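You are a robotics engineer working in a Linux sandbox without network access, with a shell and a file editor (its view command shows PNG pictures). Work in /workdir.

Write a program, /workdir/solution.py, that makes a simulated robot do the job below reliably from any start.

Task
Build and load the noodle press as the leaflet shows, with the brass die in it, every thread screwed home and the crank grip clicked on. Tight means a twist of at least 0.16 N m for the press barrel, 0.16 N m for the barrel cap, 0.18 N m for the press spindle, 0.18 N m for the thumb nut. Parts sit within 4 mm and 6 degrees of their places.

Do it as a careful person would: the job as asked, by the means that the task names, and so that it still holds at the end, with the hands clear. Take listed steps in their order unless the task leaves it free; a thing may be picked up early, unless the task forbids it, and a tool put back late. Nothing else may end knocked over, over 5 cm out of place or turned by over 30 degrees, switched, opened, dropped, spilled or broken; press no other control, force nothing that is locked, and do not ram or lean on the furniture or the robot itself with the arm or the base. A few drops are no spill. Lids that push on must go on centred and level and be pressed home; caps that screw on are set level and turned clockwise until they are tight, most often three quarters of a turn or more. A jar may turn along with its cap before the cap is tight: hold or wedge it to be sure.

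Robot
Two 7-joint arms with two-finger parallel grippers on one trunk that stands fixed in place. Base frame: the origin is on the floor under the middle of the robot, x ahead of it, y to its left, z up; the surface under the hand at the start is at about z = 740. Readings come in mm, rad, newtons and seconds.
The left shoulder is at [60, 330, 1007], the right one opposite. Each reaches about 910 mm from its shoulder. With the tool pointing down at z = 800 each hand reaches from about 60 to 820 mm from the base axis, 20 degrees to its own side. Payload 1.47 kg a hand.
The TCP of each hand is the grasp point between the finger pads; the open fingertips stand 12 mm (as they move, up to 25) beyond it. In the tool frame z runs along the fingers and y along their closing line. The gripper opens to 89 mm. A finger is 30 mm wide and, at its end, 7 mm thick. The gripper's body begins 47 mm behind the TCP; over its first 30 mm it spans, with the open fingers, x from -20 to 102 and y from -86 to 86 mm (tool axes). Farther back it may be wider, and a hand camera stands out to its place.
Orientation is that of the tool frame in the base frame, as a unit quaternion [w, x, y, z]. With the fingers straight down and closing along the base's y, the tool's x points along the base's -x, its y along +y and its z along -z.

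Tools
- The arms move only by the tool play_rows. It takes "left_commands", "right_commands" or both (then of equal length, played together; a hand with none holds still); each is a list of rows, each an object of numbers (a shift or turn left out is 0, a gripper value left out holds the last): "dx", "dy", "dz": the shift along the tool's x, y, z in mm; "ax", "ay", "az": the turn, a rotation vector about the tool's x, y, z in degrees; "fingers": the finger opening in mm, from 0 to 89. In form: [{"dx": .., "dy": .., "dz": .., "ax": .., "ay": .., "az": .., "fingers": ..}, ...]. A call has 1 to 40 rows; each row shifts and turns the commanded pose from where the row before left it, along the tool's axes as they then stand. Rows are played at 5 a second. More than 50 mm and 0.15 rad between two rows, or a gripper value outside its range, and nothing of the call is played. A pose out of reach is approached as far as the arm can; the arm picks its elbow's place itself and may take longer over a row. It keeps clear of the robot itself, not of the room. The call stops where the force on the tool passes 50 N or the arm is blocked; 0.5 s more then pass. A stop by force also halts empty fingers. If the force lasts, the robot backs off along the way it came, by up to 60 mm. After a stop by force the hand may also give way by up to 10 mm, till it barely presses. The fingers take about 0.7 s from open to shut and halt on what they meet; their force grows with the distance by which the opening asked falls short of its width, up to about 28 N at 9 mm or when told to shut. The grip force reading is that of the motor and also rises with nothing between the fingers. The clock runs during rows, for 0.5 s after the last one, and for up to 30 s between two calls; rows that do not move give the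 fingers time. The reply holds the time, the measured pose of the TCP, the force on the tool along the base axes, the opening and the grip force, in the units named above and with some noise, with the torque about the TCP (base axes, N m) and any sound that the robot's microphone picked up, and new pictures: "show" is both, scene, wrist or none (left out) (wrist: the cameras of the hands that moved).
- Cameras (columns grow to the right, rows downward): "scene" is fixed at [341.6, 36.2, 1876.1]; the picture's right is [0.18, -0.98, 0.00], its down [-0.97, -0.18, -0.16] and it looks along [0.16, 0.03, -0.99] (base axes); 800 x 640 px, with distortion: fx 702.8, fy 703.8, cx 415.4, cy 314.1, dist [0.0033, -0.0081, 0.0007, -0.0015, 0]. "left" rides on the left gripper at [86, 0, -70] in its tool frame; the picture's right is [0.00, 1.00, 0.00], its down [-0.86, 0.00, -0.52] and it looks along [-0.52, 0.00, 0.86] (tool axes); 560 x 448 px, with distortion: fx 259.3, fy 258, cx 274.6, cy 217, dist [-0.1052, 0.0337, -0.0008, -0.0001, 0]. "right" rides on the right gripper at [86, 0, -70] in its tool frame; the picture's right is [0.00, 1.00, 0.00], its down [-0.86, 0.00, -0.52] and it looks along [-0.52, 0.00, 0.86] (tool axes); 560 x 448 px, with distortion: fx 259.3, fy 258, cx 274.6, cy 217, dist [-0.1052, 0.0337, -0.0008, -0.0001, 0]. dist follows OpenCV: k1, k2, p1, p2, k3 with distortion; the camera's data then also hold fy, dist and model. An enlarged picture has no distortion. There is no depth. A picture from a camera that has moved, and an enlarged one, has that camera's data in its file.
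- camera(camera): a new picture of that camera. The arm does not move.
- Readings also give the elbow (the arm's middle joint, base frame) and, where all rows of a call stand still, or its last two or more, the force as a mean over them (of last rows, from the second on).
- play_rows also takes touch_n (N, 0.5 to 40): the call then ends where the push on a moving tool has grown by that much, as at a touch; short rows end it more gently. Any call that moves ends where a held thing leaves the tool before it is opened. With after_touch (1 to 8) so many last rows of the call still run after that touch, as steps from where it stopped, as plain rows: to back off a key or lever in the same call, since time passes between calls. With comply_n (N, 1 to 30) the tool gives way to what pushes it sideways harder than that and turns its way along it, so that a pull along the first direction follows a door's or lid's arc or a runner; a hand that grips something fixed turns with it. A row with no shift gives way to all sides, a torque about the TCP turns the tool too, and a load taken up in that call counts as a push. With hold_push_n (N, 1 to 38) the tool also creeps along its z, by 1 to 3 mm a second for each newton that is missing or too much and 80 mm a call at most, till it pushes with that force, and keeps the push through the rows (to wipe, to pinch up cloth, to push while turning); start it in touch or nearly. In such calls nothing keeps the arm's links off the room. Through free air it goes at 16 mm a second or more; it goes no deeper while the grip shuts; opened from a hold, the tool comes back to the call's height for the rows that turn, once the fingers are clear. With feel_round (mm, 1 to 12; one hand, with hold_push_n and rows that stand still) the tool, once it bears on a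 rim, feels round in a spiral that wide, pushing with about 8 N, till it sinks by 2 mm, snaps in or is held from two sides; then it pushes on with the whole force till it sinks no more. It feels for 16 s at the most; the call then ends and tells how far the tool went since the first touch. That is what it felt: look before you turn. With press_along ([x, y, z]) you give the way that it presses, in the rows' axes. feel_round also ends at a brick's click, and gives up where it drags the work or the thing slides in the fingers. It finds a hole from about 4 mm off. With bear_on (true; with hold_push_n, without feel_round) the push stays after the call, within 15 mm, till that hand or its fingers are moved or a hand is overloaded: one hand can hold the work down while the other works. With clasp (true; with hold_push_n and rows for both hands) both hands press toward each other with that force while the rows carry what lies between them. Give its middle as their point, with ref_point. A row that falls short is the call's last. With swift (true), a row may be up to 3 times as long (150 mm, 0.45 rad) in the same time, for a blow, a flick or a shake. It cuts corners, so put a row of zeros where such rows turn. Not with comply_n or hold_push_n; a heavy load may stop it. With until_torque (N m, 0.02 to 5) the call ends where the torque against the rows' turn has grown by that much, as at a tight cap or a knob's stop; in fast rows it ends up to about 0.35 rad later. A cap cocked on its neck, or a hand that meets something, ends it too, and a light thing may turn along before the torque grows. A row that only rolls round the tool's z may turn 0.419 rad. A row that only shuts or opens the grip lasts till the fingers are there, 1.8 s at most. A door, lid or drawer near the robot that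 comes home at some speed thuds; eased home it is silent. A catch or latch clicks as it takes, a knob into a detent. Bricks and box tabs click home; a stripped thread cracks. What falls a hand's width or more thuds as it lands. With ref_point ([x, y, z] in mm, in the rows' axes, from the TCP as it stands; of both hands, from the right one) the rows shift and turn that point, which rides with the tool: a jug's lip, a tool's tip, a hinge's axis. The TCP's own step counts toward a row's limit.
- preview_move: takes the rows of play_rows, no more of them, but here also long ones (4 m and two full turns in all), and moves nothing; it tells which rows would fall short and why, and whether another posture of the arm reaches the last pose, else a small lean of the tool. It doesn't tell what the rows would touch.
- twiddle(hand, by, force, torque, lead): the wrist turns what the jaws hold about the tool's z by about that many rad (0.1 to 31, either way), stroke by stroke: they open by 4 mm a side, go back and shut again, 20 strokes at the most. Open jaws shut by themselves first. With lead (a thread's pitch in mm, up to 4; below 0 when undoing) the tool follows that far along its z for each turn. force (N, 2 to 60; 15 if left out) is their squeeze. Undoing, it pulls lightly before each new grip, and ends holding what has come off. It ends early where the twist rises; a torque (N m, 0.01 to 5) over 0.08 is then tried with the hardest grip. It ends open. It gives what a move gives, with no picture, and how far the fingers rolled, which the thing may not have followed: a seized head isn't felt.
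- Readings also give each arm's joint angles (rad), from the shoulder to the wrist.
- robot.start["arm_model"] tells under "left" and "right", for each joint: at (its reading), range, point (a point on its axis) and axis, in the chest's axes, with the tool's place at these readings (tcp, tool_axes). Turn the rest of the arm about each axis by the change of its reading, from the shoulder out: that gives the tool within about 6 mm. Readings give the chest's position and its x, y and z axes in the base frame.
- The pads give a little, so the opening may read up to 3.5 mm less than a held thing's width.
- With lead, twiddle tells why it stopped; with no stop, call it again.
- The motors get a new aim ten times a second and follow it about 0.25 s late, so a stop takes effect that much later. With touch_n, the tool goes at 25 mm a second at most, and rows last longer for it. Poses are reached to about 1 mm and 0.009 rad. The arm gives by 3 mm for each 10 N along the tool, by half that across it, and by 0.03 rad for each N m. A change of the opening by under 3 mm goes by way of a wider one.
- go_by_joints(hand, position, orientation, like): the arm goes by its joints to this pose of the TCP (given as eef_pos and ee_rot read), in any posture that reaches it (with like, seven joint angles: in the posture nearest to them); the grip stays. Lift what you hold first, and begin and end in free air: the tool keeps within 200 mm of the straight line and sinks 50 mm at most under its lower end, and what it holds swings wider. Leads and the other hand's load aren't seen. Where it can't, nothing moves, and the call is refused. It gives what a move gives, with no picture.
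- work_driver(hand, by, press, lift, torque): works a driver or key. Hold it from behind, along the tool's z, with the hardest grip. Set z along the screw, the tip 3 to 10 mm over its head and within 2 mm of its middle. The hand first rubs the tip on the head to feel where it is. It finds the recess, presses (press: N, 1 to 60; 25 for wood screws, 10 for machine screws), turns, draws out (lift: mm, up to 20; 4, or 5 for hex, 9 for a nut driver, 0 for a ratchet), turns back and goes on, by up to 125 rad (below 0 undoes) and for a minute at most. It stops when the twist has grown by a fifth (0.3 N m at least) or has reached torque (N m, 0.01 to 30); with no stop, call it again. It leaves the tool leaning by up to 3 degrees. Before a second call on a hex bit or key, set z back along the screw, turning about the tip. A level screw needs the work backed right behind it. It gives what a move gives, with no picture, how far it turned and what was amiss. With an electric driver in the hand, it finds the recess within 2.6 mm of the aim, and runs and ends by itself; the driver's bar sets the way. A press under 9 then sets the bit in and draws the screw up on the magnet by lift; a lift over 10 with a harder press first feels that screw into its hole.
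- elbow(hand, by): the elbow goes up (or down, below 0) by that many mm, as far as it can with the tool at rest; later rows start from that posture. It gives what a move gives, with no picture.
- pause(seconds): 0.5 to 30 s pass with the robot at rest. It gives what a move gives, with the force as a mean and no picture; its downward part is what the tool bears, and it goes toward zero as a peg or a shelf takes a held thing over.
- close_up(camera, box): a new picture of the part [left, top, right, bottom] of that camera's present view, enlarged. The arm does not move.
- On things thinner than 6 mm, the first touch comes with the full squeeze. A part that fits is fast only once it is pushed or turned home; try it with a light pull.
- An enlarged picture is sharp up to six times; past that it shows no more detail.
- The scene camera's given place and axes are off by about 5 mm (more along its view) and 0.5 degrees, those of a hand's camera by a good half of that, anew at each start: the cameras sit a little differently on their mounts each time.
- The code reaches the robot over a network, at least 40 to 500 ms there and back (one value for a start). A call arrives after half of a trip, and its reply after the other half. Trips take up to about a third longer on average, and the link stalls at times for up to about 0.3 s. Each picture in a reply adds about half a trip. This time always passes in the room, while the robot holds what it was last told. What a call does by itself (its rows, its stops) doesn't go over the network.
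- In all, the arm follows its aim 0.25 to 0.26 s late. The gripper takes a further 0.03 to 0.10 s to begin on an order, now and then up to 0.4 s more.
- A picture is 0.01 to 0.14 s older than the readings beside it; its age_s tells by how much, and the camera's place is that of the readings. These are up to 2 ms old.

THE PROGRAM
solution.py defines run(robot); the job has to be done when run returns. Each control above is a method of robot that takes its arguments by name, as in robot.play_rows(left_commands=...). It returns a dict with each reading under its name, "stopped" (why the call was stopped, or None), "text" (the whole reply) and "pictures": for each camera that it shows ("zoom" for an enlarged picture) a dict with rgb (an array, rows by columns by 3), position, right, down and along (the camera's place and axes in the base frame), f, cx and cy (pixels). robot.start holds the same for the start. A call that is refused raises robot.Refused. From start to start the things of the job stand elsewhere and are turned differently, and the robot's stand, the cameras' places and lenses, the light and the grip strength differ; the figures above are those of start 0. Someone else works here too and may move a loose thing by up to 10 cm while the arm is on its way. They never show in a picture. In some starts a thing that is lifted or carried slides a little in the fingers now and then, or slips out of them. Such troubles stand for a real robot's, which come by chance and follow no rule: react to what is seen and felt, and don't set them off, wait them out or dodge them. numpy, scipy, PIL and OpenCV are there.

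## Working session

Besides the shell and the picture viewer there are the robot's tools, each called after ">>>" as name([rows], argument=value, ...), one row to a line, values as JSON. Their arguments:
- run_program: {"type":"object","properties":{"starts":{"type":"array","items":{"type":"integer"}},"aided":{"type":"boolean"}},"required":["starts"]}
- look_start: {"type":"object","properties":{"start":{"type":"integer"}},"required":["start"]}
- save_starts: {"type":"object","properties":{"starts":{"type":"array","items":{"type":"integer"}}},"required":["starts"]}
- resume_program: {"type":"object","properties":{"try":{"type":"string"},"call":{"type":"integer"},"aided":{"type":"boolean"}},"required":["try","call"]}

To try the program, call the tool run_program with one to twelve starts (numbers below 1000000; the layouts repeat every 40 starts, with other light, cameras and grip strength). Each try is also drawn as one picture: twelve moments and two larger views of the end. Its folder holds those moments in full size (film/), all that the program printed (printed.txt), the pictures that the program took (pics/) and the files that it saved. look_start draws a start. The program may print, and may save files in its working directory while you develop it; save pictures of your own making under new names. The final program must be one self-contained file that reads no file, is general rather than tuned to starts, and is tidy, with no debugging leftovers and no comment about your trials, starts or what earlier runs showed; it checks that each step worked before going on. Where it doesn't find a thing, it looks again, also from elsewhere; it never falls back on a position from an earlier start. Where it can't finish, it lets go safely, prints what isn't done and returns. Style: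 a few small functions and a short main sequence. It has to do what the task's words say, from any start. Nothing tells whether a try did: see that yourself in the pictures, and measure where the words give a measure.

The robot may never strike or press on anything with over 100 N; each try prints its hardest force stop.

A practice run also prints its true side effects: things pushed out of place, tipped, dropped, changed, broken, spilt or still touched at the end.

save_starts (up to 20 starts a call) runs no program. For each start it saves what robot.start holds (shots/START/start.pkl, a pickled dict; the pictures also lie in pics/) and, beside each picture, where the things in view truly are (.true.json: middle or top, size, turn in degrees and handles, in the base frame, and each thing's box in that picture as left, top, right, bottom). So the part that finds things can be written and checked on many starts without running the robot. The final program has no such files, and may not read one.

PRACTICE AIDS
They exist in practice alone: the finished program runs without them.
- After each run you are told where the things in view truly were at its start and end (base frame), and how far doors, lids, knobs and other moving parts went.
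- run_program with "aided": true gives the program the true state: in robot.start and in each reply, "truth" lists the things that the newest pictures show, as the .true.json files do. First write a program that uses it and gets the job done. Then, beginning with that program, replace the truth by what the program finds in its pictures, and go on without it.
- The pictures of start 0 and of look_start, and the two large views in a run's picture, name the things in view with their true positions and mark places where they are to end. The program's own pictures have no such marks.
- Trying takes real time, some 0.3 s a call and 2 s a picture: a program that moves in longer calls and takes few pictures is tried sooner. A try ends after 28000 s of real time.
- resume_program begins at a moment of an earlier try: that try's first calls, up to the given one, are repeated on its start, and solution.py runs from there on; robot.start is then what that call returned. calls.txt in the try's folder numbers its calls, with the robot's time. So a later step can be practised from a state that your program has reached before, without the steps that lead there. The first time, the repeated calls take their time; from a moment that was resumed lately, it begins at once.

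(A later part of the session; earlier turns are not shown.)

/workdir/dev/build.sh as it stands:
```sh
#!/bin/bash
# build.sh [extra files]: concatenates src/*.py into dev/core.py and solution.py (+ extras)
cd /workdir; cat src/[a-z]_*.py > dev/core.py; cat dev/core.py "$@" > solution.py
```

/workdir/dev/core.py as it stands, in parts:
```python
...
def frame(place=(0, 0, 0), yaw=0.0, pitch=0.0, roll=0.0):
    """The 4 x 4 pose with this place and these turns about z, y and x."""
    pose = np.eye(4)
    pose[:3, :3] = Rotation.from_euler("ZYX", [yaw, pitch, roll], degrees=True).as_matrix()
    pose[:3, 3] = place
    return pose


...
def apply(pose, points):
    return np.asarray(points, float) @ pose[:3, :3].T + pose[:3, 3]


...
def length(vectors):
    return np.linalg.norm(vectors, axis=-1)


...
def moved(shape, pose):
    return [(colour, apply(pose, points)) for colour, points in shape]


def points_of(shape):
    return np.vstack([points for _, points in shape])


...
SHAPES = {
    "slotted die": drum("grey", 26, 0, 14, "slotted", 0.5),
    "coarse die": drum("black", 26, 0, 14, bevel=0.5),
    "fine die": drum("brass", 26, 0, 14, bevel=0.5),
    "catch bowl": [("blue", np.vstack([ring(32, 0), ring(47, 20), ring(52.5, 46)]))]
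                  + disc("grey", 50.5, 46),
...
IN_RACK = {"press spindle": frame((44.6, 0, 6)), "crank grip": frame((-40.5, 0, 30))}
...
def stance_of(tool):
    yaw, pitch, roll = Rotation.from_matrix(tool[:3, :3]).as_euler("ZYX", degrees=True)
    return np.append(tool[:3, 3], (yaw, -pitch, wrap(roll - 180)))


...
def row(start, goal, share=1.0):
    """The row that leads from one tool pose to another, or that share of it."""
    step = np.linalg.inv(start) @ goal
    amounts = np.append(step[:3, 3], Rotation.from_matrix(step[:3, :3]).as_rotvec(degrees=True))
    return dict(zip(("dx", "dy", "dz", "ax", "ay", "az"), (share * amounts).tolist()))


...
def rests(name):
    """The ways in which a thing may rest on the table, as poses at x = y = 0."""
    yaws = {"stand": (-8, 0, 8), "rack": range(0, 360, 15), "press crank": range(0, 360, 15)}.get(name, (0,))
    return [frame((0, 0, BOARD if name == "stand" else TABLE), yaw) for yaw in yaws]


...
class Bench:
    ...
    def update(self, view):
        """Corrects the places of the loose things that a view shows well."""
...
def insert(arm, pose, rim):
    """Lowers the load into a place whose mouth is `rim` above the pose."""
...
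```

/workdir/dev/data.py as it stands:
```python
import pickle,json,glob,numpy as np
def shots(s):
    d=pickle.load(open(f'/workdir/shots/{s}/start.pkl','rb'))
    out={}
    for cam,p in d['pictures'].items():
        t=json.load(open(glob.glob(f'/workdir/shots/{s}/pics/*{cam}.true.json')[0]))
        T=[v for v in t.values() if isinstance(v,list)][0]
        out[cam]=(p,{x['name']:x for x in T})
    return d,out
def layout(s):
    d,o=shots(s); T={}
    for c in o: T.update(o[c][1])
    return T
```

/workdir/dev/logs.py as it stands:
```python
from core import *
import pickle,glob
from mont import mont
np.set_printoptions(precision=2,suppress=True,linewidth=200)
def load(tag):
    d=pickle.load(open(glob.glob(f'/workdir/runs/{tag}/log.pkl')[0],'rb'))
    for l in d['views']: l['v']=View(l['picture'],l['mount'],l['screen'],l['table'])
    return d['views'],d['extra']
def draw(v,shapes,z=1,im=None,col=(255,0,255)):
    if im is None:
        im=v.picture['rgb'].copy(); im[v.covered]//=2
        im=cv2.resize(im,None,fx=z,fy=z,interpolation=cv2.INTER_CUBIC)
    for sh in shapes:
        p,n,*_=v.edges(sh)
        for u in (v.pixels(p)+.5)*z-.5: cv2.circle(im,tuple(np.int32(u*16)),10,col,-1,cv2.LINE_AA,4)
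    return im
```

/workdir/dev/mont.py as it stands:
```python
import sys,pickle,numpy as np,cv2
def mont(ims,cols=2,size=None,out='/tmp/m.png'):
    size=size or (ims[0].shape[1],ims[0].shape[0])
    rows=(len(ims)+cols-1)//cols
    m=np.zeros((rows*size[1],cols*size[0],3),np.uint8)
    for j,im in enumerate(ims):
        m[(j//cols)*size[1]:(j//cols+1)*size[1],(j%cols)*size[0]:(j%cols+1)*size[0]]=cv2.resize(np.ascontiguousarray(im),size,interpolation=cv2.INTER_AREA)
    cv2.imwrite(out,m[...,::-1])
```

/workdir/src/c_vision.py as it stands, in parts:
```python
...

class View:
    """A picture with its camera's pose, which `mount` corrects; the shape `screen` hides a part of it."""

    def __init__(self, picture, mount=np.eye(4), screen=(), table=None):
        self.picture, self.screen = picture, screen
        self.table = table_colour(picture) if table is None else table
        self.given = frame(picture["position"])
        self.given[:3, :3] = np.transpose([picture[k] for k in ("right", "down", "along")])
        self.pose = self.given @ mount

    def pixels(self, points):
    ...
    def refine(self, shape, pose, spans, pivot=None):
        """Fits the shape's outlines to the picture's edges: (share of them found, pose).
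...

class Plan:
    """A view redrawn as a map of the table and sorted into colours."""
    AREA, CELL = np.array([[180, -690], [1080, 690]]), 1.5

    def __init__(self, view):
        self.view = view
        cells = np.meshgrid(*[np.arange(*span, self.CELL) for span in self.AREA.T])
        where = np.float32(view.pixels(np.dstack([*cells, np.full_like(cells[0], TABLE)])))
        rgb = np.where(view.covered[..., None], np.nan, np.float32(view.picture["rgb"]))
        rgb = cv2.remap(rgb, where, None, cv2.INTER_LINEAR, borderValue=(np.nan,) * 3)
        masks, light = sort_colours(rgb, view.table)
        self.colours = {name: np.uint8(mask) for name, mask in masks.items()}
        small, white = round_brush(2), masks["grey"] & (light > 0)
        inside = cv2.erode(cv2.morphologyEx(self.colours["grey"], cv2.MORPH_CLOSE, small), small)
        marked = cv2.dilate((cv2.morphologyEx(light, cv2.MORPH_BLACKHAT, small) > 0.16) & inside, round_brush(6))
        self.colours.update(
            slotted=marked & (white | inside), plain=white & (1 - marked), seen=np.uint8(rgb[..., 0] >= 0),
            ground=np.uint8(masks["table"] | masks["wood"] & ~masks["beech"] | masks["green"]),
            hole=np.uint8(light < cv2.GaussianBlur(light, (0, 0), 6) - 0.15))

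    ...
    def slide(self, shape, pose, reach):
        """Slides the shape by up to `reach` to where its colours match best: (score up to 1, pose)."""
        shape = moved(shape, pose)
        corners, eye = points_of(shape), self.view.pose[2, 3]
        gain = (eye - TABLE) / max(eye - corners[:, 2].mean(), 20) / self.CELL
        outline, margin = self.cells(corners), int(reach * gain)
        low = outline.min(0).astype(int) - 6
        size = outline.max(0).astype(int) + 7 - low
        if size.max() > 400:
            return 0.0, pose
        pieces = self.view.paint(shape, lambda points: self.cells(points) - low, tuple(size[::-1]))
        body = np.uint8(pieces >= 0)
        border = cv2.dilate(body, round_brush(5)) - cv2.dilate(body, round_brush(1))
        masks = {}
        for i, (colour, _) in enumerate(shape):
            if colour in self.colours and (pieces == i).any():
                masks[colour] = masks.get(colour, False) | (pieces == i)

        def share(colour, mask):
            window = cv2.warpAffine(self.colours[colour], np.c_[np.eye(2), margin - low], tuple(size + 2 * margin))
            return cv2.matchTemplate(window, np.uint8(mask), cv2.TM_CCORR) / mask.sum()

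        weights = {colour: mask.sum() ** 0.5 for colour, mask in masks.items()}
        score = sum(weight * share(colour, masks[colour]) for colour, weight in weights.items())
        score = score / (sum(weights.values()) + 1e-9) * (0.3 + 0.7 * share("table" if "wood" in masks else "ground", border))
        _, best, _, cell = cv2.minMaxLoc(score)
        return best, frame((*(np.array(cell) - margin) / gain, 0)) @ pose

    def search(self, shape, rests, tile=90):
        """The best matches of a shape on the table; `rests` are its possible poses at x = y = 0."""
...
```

```bash
cd /workdir && python - <<'E'
import sys; sys.path.insert(0,'dev')
from data import *
for s in range(0,20,2):
    d,o=shots(s); print(s,d['left_eef_pos'],d['right_eef_pos'],d['left_joint angles'][:3],d['right_joint angles'][:3], d['left_ee_rot'], d['chest position'])
E
cp -r src /tmp/src_v1
python - <<'E'
import re
p='/workdir/src/c_vision.py'; s=open(p).read()
s=s.replace('''class View:
    """A picture''','''def grain(image):
    """At each edge of an image, a unit vector with twice the edge's angle; elsewhere about zero."""
    across, down = (cv2.Sobel(np.float32(image), -1, *order, scale=1 / 8) for order in ((1, 0), (0, 1)))
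    slope = np.atleast_3d(across + 1j * down)
    vector = np.nan_to_num((slope ** 2).sum(-1) / ((abs(slope) ** 2).sum(-1) + 0.04 ** 2))
    return np.dstack([vector.real, vector.imag])


class View:
    """A picture''')
s=s.replace('''        self.colours.update(
            slotted''','''        self.grain = grain(np.log(rgb + 25))
        self.colours.update(
            slotted''')
s=s.replace('''        def share(colour, mask):
            window = cv2.warpAffine(self.colours[colour], np.c_[np.eye(2), margin - low], tuple(size + 2 * margin))
            return cv2.matchTemplate(window, np.uint8(mask), cv2.TM_CCORR) / mask.sum()
''','''        def share(layer, mask):
            layer = self.colours[layer] if isinstance(layer, str) else layer
            window = cv2.warpAffine(layer, np.c_[np.eye(2), margin - low], tuple(size + 2 * margin))
            return cv2.matchTemplate(window, mask.astype(layer.dtype), cv2.TM_CCORR) / (mask ** 2).sum()
''')
s=s.replace('''        _, best, _, cell = cv2.minMaxLoc(score)
        return best,''','''        tones = np.unique([colour for colour, _ in shape], return_inverse=True)[1]
        lines = share(self.grain, grain(pieces))
        _, best, _, cell = cv2.minMaxLoc(MIX(score, lines))
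        self.last = score[cell[::-1]], lines[cell[::-1]]
        return best,''')
s=s.replace('class Plan:','MIX = lambda a, b: 0.5 * a + 0.5 * b\nclass Plan:')
open(p,'w').write(s)
E
cat > dev/tdet2.py <<'E'
"""detection on the parked scene pictures of logs + start pictures: good/bad (colour, edge)"""
import sys,time,core
from logs import *
from data import *
def pics():
    for t in (1,2,5,6,7,8,9,10):
        V,_=load(f'022_start{t}'); l=next(l for l in V if 'overviews' in l['by']); yield f'L{t}',l['v'],layout(t)
    for s in (0,3,4,11,12,13,14,15,16,17,18,19):
        d,o=shots(s); yield f'S{s}',View(o['scene'][0]),layout(s)
TN={'saucer':'dough saucer','rack':'spindle rack'}
names=[n for n in SHAPES if n not in IN_RACK and n!='stand'] if len(sys.argv)<2 else sys.argv[1:]
res={}
for tag,v,L in pics():
    t0=time.time(); plan=Plan(v)
    for n in names:
        sh=SHAPES[n]; t=L.get(TN.get(n,n))
        if t is None: res.setdefault(n,[]).append((tag,(0,0,0),(0,0,0),'')); continue
        f=[]
        for a,P in plan.search(sh,rests(n)):
            plan.slide(sh,P,2); f.append(((a,*plan.last),P))
        c=np.array(t['centre'][:2]); pos=lambda P: apply(P,[34 if n=='press crank' else 0,0,0])[:2]
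        good=max([a for a,P in f if length(pos(P)-c)<22]+[(0,0,0)])
        free=[a for a,P in f if min(length(np.array(x['centre'][:2])-pos(P)) for x in L.values())>45]
        bad=max([(a,tuple(pos(P).round())) for a,P in f if length(pos(P)-c)>=35]+[((0,0,0),(0,0))])
        who=min(L,key=lambda k:length(np.array(L[k]['centre'][:2])-bad[1])); who=who if length(np.array(L[who]['centre'][:2])-bad[1])<35 else '?'
        res.setdefault(n,[]).append((tag,good,bad[0],who,max(free+[(0,0,0)])))
print(' '*16,' '.join(f'{r[0]:>5}' for r in res[names[0]]))
for n,v in res.items():
    print(f'{n:13}good',' '.join(f'{int(r[1][1]*99):2d}/{int(r[1][2]*99):2d}' for r in v)); print(' '*13+'bad ',' '.join(f'{int(r[2][1]*99):2d}/{int(r[2][2]*99):2d}' for r in v), sorted(set(r[3].split()[0] for r in v if r[2][0]>.45)))
E
bash dev/build.sh; cd dev; export OMP_NUM_THREADS=1; time python tdet2.py
```

```text
0 [342.5, 189.8, 1132.3] [442.2, -136.1, 1045.9] [1.11, -0.595, -0.428] [1.038, -0.201, -0.517] [0.0, 0.0, 1.0, 0.0] [-0.0, 0.1, 1006.9]
2 [430.7, 169.4, 1073.3] [352.3, -170.7, 1105.1] [0.688, -0.262, -0.241] [1.068, -0.539, -0.407] [0.0, 0.0, 1.0, 0.0] [0.1, 0.1, 1007.0]
4 [348.9, 177.6, 1112.1] [431.8, -167.2, 1052.6] [1.063, -0.557, -0.403] [1.48, -0.433, -0.878] [0.0, 0.0, 1.0, 0.0] [-0.1, 0.1, 1007.1]
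6 [318.4, 37.3, 1136.4] [380.2, -263.5, 1096.7] [0.745, -0.271, 0.084] [1.299, -0.763, -0.698] [0.0, 0.0, 1.0, 0.0] [-0.1, -0.0, 1007.0]
8 [361.9, 149.6, 1134.3] [369.9, -129.1, 1125.7] [1.082, -0.443, -0.398] [1.019, -0.375, -0.342] [0.0, 0.0, 1.0, 0.0] [0.1, -0.1, 1006.9]
10 [428.2, 175.6, 1049.9] [404.6, -224.3, 1078.2] [0.688, -0.281, -0.253] [1.361, -0.628, -0.768] [0.0, 0.0, 1.0, 0.0] [-0.1, 0.2, 1007.1]
12 [425.8, 181.1, 1073.6] [378.9, -98.7, 1134.9] [1.019, -0.337, -0.529] [0.831, -0.264, -0.168] [0.0, 0.0, 1.0, 0.0] [0.1, 0.2, 1007.0]
14 [411.6, 211.3, 1038.8] [435.9, -155.7, 1057.7] [0.894, -0.419, -0.473] [1.328, -0.325, -0.764] [0.0, 0.0, 1.0, 0.0] [0.1, 0.0, 1006.9]
16 [412.0, 210.5, 1030.1] [418.5, -197.2, 1029.8] [0.663, -0.379, -0.284] [1.401, -0.539, -0.845] [0.0, 0.0, 1.0, 0.0] [0.1, -0.0, 1007.0]
18 [379.0, 99.0, 1096.5] [363.3, -145.6, 1116.5] [0.88, -0.29, -0.211] [1.07, -0.443, -0.393] [0.0, 0.0, 1.0, 0.0] [0.0, 0.1, 1007.0]
                    L1    L2    L5    L6    L7    L8    L9   L10    S0    S3    S4   S11   S12   S13   S14   S15   S16   S17   S18   S19
slotted die  good 80/71 76/77 69/69 75/78 76/72 71/61 79/83 73/72 78/79 76/81 76/83 72/78 72/71 76/74 75/76 76/74 70/76 73/76 76/79 72/69
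             bad  15/82 52/50 64/33 72/43 69/37 76/39 61/39 33/60 68/37 69/39 17/71 56/48 55/37 31/69 64/42 52/46 21/70  9/81 50/40 71/43 ['?', 'barrel', 'press']
coarse die   good 86/81 80/77 88/80 86/83 87/82 84/80 88/81 86/78 88/80 88/82 85/78 88/80 82/78 87/80 73/81 88/83 75/64 91/82 88/83 74/68
             bad  53/82 21/73 33/68 19/68  0/82  4/80 33/76 10/60 55/34 82/40 75/41 27/73 70/26  4/80 67/46 61/35 79/41 47/82 10/66 68/28 ['?', 'press', 'rice']
fine die     good 95/81 96/82 93/82 91/82 96/81 93/82 96/84 90/79 97/81 96/82 95/84 91/83 95/79 89/80 96/80 82/80 81/73 96/85 92/84 90/78
             bad   0/79  0/77  0/79  0/76  2/76  2/76  0/77  5/76  0/79  0/77  0/82  0/78  0/78  0/78  0/77  0/77  0/78  0/78  0/78  4/74 []
catch bowl   good 71/77 74/79 63/78 77/82 65/80 80/81 73/81 84/78 48/49 48/65 53/48 42/27 71/80 66/79 76/68 61/78 72/81 81/80 52/65  0/ 0
             bad   0/ 0  0/ 0 17/29 16/16 27/36 16/29 34/23  0/ 0 12/29 40/12  0/ 0 19/17  0/ 0 12/28  0/ 0 33/ 5 27/32 32/14 41/ 2  0/ 0 []
press barrel good 84/71 72/61 74/58 66/62 88/59 79/60 74/66 90/52 74/67 67/65 74/67 70/68 79/62 80/65 72/62 77/69 83/62 89/70 70/64 84/50
             bad  76/50 64/31 72/31 75/21 57/38 59/34 60/57 64/29 71/24 59/38 60/46 60/37 54/46 60/44 70/33 60/39 75/50 78/61 71/30 73/21 ['?', 'barrel', 'slotted']
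rice dough   good 92/74 91/66 89/71 90/74 92/70 93/70 91/72 88/68 36/45 91/74 87/67 88/72  0/ 0 91/69  0/ 0 95/70 90/70 81/71 91/72 91/67
             bad  37/42 31/52 36/47 36/48 35/49 34/50 48/45 50/26 42/52 33/49 41/57 42/45 35/51 42/58 43/52 35/49 38/47  6/76 44/52 55/24 ['barrel', 'slotted']
press piston good 82/78 81/78 85/78 82/78 88/78 82/82 84/73  0/ 0 79/76 83/80 72/73 53/49 84/77 83/77 70/75 83/77 35/32 84/78 45/44 86/78
             bad  32/25 31/24 37/18 33/23 40/24 31/22 37/23 42/14 35/26 40/18 36/14 29/28 39/22 38/23 32/22 32/25 38/21 39/20 37/23 38/21 []
barrel cap   good 94/75 82/74 92/75 92/76 94/73 92/73 94/76  0/ 0 90/76 93/75 59/39 82/74 73/76 57/53 92/73 74/61 93/78 96/78 94/76 91/69
             bad  69/41 69/42 60/39 66/44 70/47 63/41 63/42 69/39 64/46 69/44 62/45 63/44 62/45 61/47 63/44 66/45 63/41 67/45 67/46 69/38 ['rice', 'slotted']
press crank  good 70/66 69/67 67/64 69/68 68/67 66/69 66/70 65/60 45/40 64/61 58/59 65/60 69/72 63/67 54/55 68/57 69/57 70/62 68/65 62/65
             bad  21/25 34/ 8 35/ 7 35/ 8 16/31 36/ 5 16/33  0/ 0  0/ 0 22/25 21/26 23/26 33/23 17/33 21/27 21/32 33/13 18/32 35/17 33/ 7 []
thumb nut    good 84/75 80/73 83/73 75/77 81/75 84/77 79/77 74/74 86/77 82/74 78/74 72/76 87/75 81/75 72/73  0/ 0 76/75 79/77 83/79 81/74
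             bad  45/47 44/51 48/38 45/36 45/29 45/34 42/47 54/28 45/53 43/34 51/27 44/42 42/50 43/46 51/34 43/48 45/42 45/56 50/48 50/35 ['?', 'press', 'spindle']
saucer       good 93/75 91/76 87/79 91/79  0/ 0 92/76 93/79 42/34  0/ 0  0/ 0 89/74 16/38 85/80  0/ 0  0/ 0  0/ 0  0/ 0  0/ 0 91/80 87/76
             bad   0/ 0 14/29  0/51  0/ 0  0/ 0  8/32  4/30  0/ 0  5/35  8/31  2/32  1/48  0/55 10/33  6/31  8/33  4/27  0/ 0  0/ 0  8/28 []
rack         good 78/64  0/ 0  0/ 0 70/61  0/ 0  0/ 0 71/65 75/59 69/63 55/52 73/60 71/70  0/ 0 71/57 73/54 64/53 71/57  0/ 0  0/ 0 70/57
             bad  60/55  0/ 0  0/ 0 59/51  0/ 0  0/ 0 59/53 60/52 52/50 59/56 59/43 53/51  0/ 0 58/53 55/50 64/35 49/50  0/ 0  0/ 0 57/49 ['?']/workdir/dev/core.py:191: RuntimeWarning: invalid value encountered in divide
  vector = np.nan_to_num((slope ** 2).sum(-1) / ((abs(slope) ** 2).sum(-1) + 0.04 ** 2))

real	3m1.554s
user	2m58.147s
sys	0m1.549s
```

```bash
cd /workdir/dev && export OMP_NUM_THREADS=1 && cat > t_hand.py <<'E'
from logs import *
import sys
rows={}
for t in (1,2,5,6,7,8,9,10):
    V,_=load(f'022_start{t}')
    for i,l in enumerate(V):
        if 'name' in l and 'check_load' in l['by'] and 'put' in l['by']:
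            n=l['name']; v=l['v']; pose=l['pose']; sh=SHAPES[n]; tool=l['pivot']
            P=points_of(sh); mid=apply(pose,(0,0,P[:,2].max()/2)); tr=np.array(l['truth'][n]['centre'])-mid
            q1,f1=v.refine(sh,pose,(0,0,9,0,0,0))
            piv=frame(tool[:3,3],stance_of(tool)[3])
            q2,f2=v.refine(sh,pose,(0,0,9,0,10,0),piv)
            c2=np.array(list(row(piv,f2@np.linalg.inv(pose)@piv).values()))
            # simulated slide: model believes part is 5 higher
            p5=frame((0,0,5))@pose; q3,f3=v.refine(sh,p5,(0,0,9,0,0,0))
            rows.setdefault(n,[]).append(f"[{t} T{tr[2]:4.1f} t{l['truth'][n]['tilt']}| {f1[2,3]-pose[2,3]:4.1f} {f3[2,3]-pose[2,3]:4.1f} q{q1:.2f}| {c2[2]:4.1f} {c2[4]:4.1f}° q{q2:.2f}]")
for n,r in rows.items():
    print(n)
    for k in range(0,len(r),4): print('  ',*r[k:k+4])
E
python t_hand.py 2>&1 | grep -v Warn
python - <<'E'
from logs import *
V,_=load('022_start10')
ims=[V[i]['picture']['rgb'] for i in (78,64,69,20)]
mont(ims,2)
E
```

```text
slotted die
   [1 T-0.6 t0| -0.7 -0.7 q0.60| -0.9  0.9° q0.59] [2 T 0.2 t0| -0.0 -0.0 q0.59| -1.4  2.8° q0.59] [5 T 0.3 t0|  0.1  0.0 q0.56| -0.3  0.9° q0.53] [6 T-0.1 t0| -1.0 -1.0 q0.61| -1.2  0.7° q0.61]
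   [7 T 0.0 t1| -0.5 -0.5 q0.69| -0.9  0.9° q0.69] [8 T 0.2 t0| -0.1 -0.1 q0.56| -0.0 -0.6° q0.57] [9 T-0.6 t0| -1.0 -1.0 q0.55| -0.8 -0.6° q0.57] [10 T 0.1 t0|  0.8  0.8 q0.42|  1.0 -0.9° q0.46]
coarse die
   [1 T-0.3 t0|  0.9  0.9 q0.36|  2.2  7.7° q0.38] [2 T 0.4 t1|  2.2  2.2 q0.42|  2.4  6.8° q0.48] [5 T-5.2 t3| -2.6 -2.5 q0.37| -4.8  4.4° q0.36] [5 T-4.6 t1| -4.5 -4.5 q0.42| -5.6  2.2° q0.46]
   [5 T-4.1 t0| -4.0 -4.0 q0.40| -4.7  1.4° q0.40] [5 T-4.6 t0| -3.6 -3.6 q0.39| -4.1  1.0° q0.40] [5 T-4.4 t1| -3.4 -3.4 q0.39| -3.7  0.5° q0.39] [5 T-4.4 t0| -3.3 -3.3 q0.43| -3.6  0.5° q0.43]
   [7 T 0.2 t0|  0.3  0.3 q0.50|  0.0  0.9° q0.50] [8 T-0.2 t0|  1.5  1.5 q0.44|  2.0  1.8° q0.48] [9 T 0.2 t0| -0.3 -0.3 q0.53| -1.2  3.1° q0.58] [10 T-0.4 t0|  1.5  1.5 q0.36|  1.1  1.7° q0.37]
catch bowl
   [1 T-0.8 t2| -0.2 -0.2 q0.36| -0.8 -0.7° q0.40] [2 T 0.1 t0|  1.2  1.3 q0.38|  1.2  1.0° q0.45] [7 T-1.0 t4|  2.9  2.9 q0.26|  0.0  2.4° q0.28] [9 T-0.6 t1| -2.5 -2.5 q0.46| -2.3  0.6° q0.54]
   [10 T 0.8 t1| -2.2 -2.2 q0.27|  0.4  2.8° q0.40]
fine die
   [1 T-0.4 t0| -0.7 -0.7 q0.58| -1.5  1.8° q0.65] [2 T-0.2 t1| -0.5 -0.5 q0.51| -1.9  3.0° q0.58] [7 T 0.3 t1| -1.4 -1.4 q0.74| -1.2 -0.7° q0.76] [10 T 0.0 t0| -0.9 -0.9 q0.69| -1.4  0.9° q0.69]
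press barrel
   [2 T-0.5 t0| -0.5 -0.5 q0.41| -0.7  1.9° q0.44] [10 T-0.3 t0|  0.4  0.4 q0.48|  0.4  0.3° q0.50]
rice dough
   [2 T 0.0 t0| -0.6 -0.6 q0.51| -0.7  0.2° q0.52] [10 T-0.5 t0| -0.2 -0.2 q0.42| -0.7  1.3° q0.46] [10 T-0.0 t0| -0.4 -0.4 q0.48| -0.7  1.1° q0.51]
press piston
   [2 T 0.1 t0|  0.9  1.0 q0.45| -0.4  2.7° q0.47] [10 T-0.5 t0| -0.1 -0.1 q0.57| -0.3  0.4° q0.57]
barrel cap
   [2 T 0.2 t0| -0.2 -0.2 q0.49| -0.2  0.0° q0.49] [10 T 0.0 t0|  0.1  0.1 q0.56|  0.1  0.1° q0.56]
press spindle
   [2 T 0.4 t0|  1.9  1.9 q0.31|  1.0  2.7° q0.34] [10 T-0.1 t1| -1.4  6.6 q0.41|  0.1  3.7° q0.46]
press crank
   [10 T 0.1 t0|  0.3  0.3 q0.48|  0.1  0.5° q0.50]
thumb nut
   [10 T-0.1 t1| -0.3 -0.4 q0.44| -0.4  0.7° q0.43]
crank grip
   [10 T 0.1 t0|  0.3  0.3 q0.43|  0.3 -0.2° q0.45]
```

View /tmp/m.png

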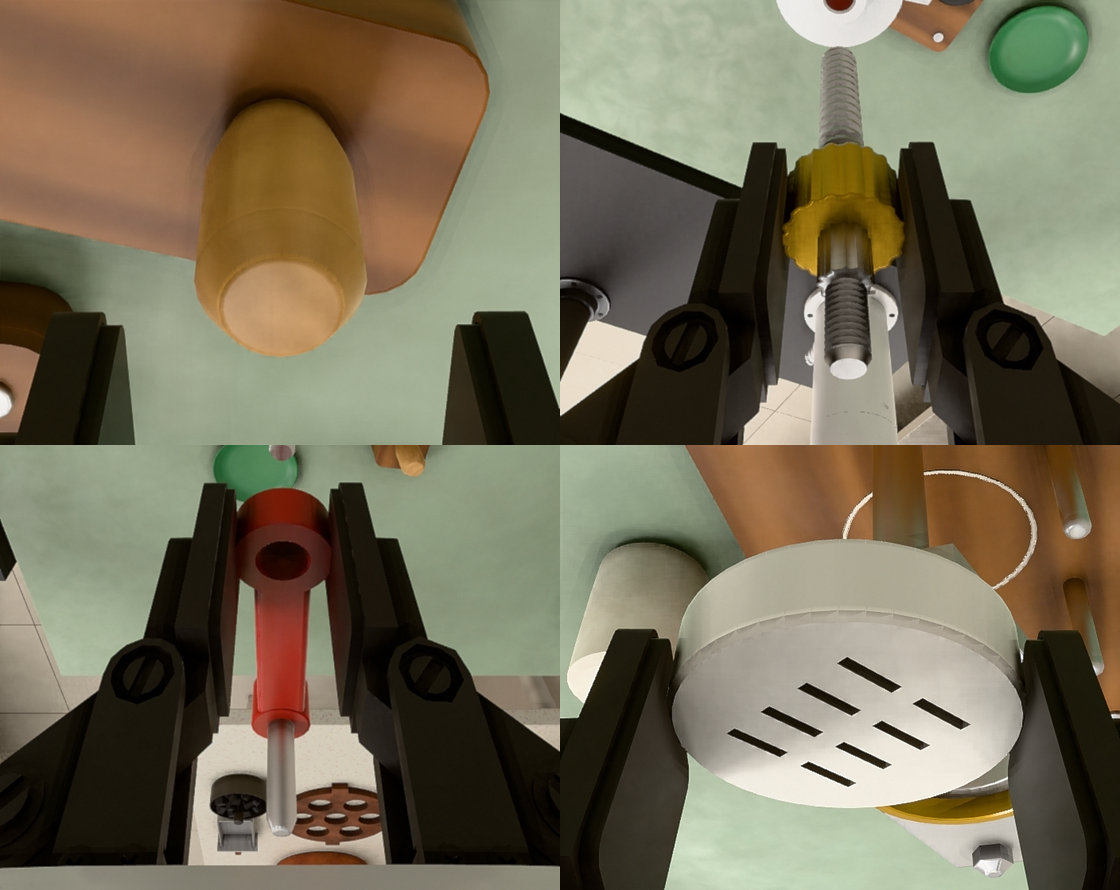

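```bash
cd /workdir/dev && export OMP_NUM_THREADS=1 && python - <<'E' 2>&1 | grep -v Warn
from logs import *
V,_=load('022_start10')
ims=[]
l=V[77]; im=l['picture']['rgb']; u=l['v'].pixels(np.array([650,-150,770.])); print(u)
x,y=np.int32(u); ims.append(cv2.resize(im[max(y-56,0):y+56,max(x-70,0):x+70],(560,448),interpolation=cv2.INTER_CUBIC))
ims+= [V[50]['picture']['rgb'],V[55]['picture']['rgb']]
for i in (64,62,65):
    l=V[i]; ims.append(draw(l['v'],[moved(SHAPES['press spindle'],l['pose'] if i==64 else l['found'])]))
mont(ims,3,(500,400))
for i in range(65,83): print(i,[(n[-5:],V[i]['truth'][n]['yaw'],V[i]['truth'][n]['tilt']) for n in ('press spindle','press crank')],end='; ')
E
```

```text
[145.25 178.76]
65 [('indle', -151.0, 0), ('crank', 97.0, 0)]; 66 [('indle', -151.0, 0), ('crank', 97.0, 0)]; 67 [('indle', -151.0, 0), ('crank', 97.0, 0)]; 68 [('indle', -151.0, 0), ('crank', 97.0, 0)]; 69 [('indle', -151.0, 0), ('crank', -90.0, 0)]; 70 [('indle', -151.0, 0), ('crank', -90.0, 8)]; 71 [('indle', -151.0, 0), ('crank', -90.0, 8)]; 72 [('indle', -151.0, 0), ('crank', -90.0, 8)]; 73 [('indle', -151.0, 0), ('crank', -90.0, 8)]; 74 [('indle', -151.0, 0), ('crank', -90.0, 8)]; 75 [('indle', -144.0, 0), ('crank', -81.0, 0)]; 76 [('indle', -144.0, 0), ('crank', -81.0, 0)]; 77 [('indle', -144.0, 0), ('crank', -81.0, 0)]; 78 [('indle', -144.0, 0), ('crank', -81.0, 0)]; 79 [('indle', -144.0, 0), ('crank', -81.0, 0)]; 80 [('indle', -144.0, 0), ('crank', -81.0, 0)]; 81 [('indle', -144.0, 0), ('crank', -81.0, 0)]; 82 [('indle', -144.0, 0), ('crank', -80.0, 0)]; 
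```

View /tmp/m.png

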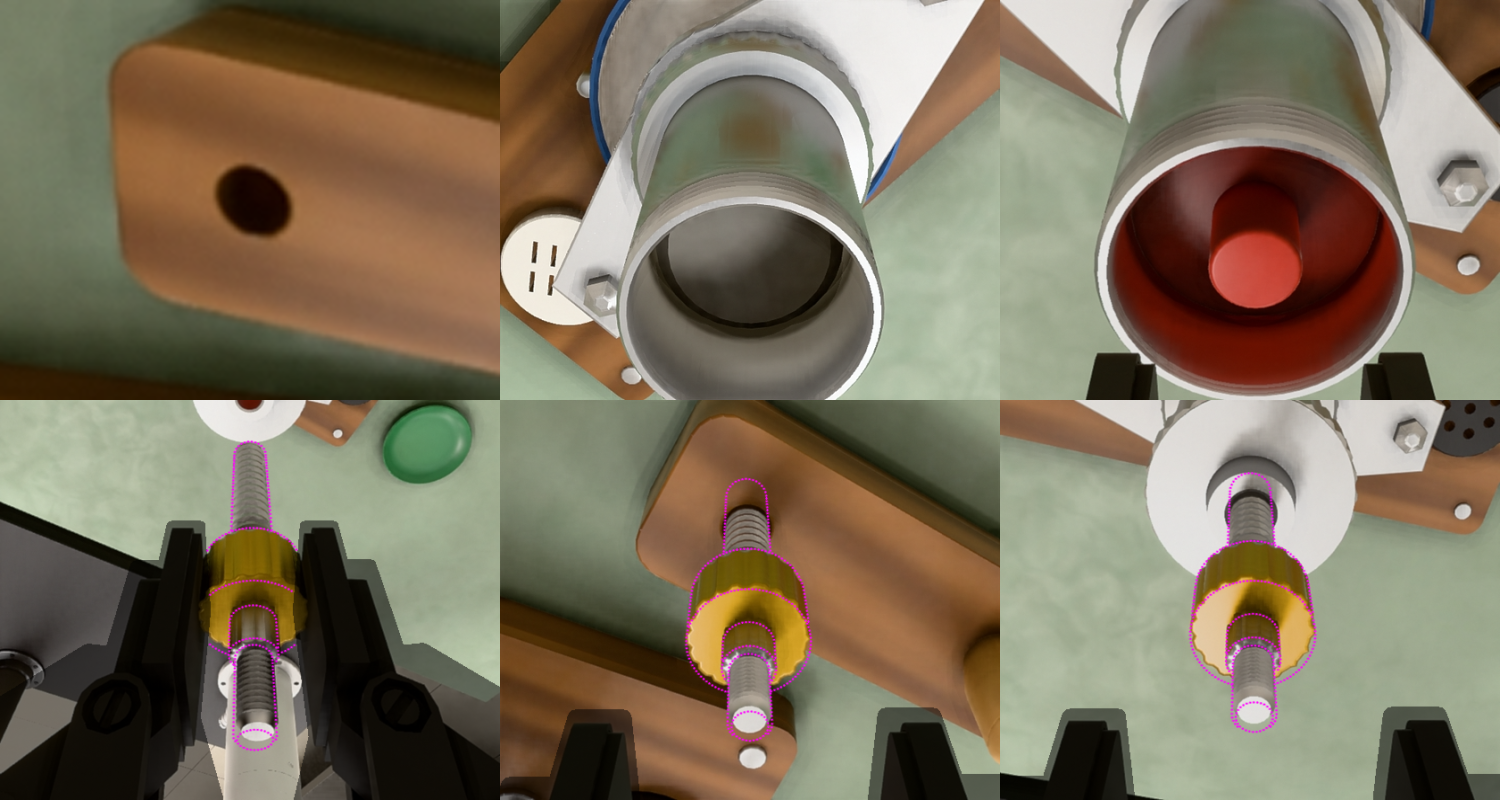

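```bash
cd /workdir/dev && export OMP_NUM_THREADS=1 && python - <<'E' 2>&1 | grep -v Warn
from logs import *
import os
for tag in ('022_start10','022_start2','021_start9','020_start9','019_start9'):
    if not os.path.exists(f'/workdir/runs/{tag}/log.pkl'): continue
    try: V,_=load(tag)
    except Exception as e: print(tag,e); continue
    last=None; print(tag)
    for i,l in enumerate(V):
        cur=[(l['truth'][n]['yaw'],l['truth'][n]['centre'][2]) if n in l['truth'] and l['truth'][n]['centre'][2]>880 else None for n in ('press barrel','barrel cap','press spindle','press crank','thumb nut')]
        if cur!=last: print('  ',i,round(l['t']),l['by'][-3],cur)
        last=cur
E
grep -n twiddle /workdir/runs/022_start10/calls.txt | cut -c1-260
```

```text
022_start10
   0 0 __init__ [None, None, None, None, None]
   44 499 check_load [(151.0, 954.0), None, None, None, None]
   45 548 fit [(-25.0, 898.0), None, None, None, None]
   59 694 check_load [(-25.0, 898.0), (102.0, 1002.0), None, None, None]
   60 770 fit [(-25.0, 898.0), (106.0, 952.0), None, None, None]
   64 801 check_load [(-25.0, 898.0), (106.0, 952.0), (-90.0, 1078.0), None, None]
   65 902 fit [(-25.0, 898.0), (106.0, 953.0), (-151.0, 1001.0), None, None]
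   69 936 check_load [(-25.0, 898.0), (106.0, 953.0), (-151.0, 1001.0), (-90.0, 1105.0), None]
   70 952 fit [(-25.0, 898.0), (106.0, 953.0), (-151.0, 1001.0), (-90.0, 1044.0), None]
   74 995 check_load [(-25.0, 898.0), (106.0, 953.0), (-151.0, 1001.0), (-90.0, 1044.0), (23.0, 1089.0)]
   75 1165 fit [(-25.0, 898.0), (106.0, 953.0), (-144.0, 1001.0), (-81.0, 1047.0), (1.0, 1048.0)]
   82 1232 fit [(-25.0, 898.0), (106.0, 953.0), (-144.0, 1001.0), (-80.0, 1047.0), (1.0, 1048.0)]
022_start2
   0 0 __init__ [None, None, None, None, None]
   40 432 check_load [(-167.0, 953.0), None, None, None, None]
   41 482 fit [(16.0, 898.0), None, None, None, None]
   55 635 check_load [(16.0, 898.0), (60.0, 1002.0), None, None, None]
   56 702 fit [(14.0, 898.0), (60.0, 952.0), None, None, None]
   60 737 check_load [(14.0, 898.0), (60.0, 952.0), (-89.0, 1079.0), None, None]
   61 862 fit [(14.0, 898.0), (60.0, 953.0), (-142.0, 1001.0), None, None]
252:252 545.3 s twiddle
354:354 767.7 s twiddle
387:387 875.9 s twiddle
388:388 898.7 s twiddle
453:453 1068.8 s twiddle
454:454 1128.5 s twiddle
455:455 1162.3 s twiddle
```

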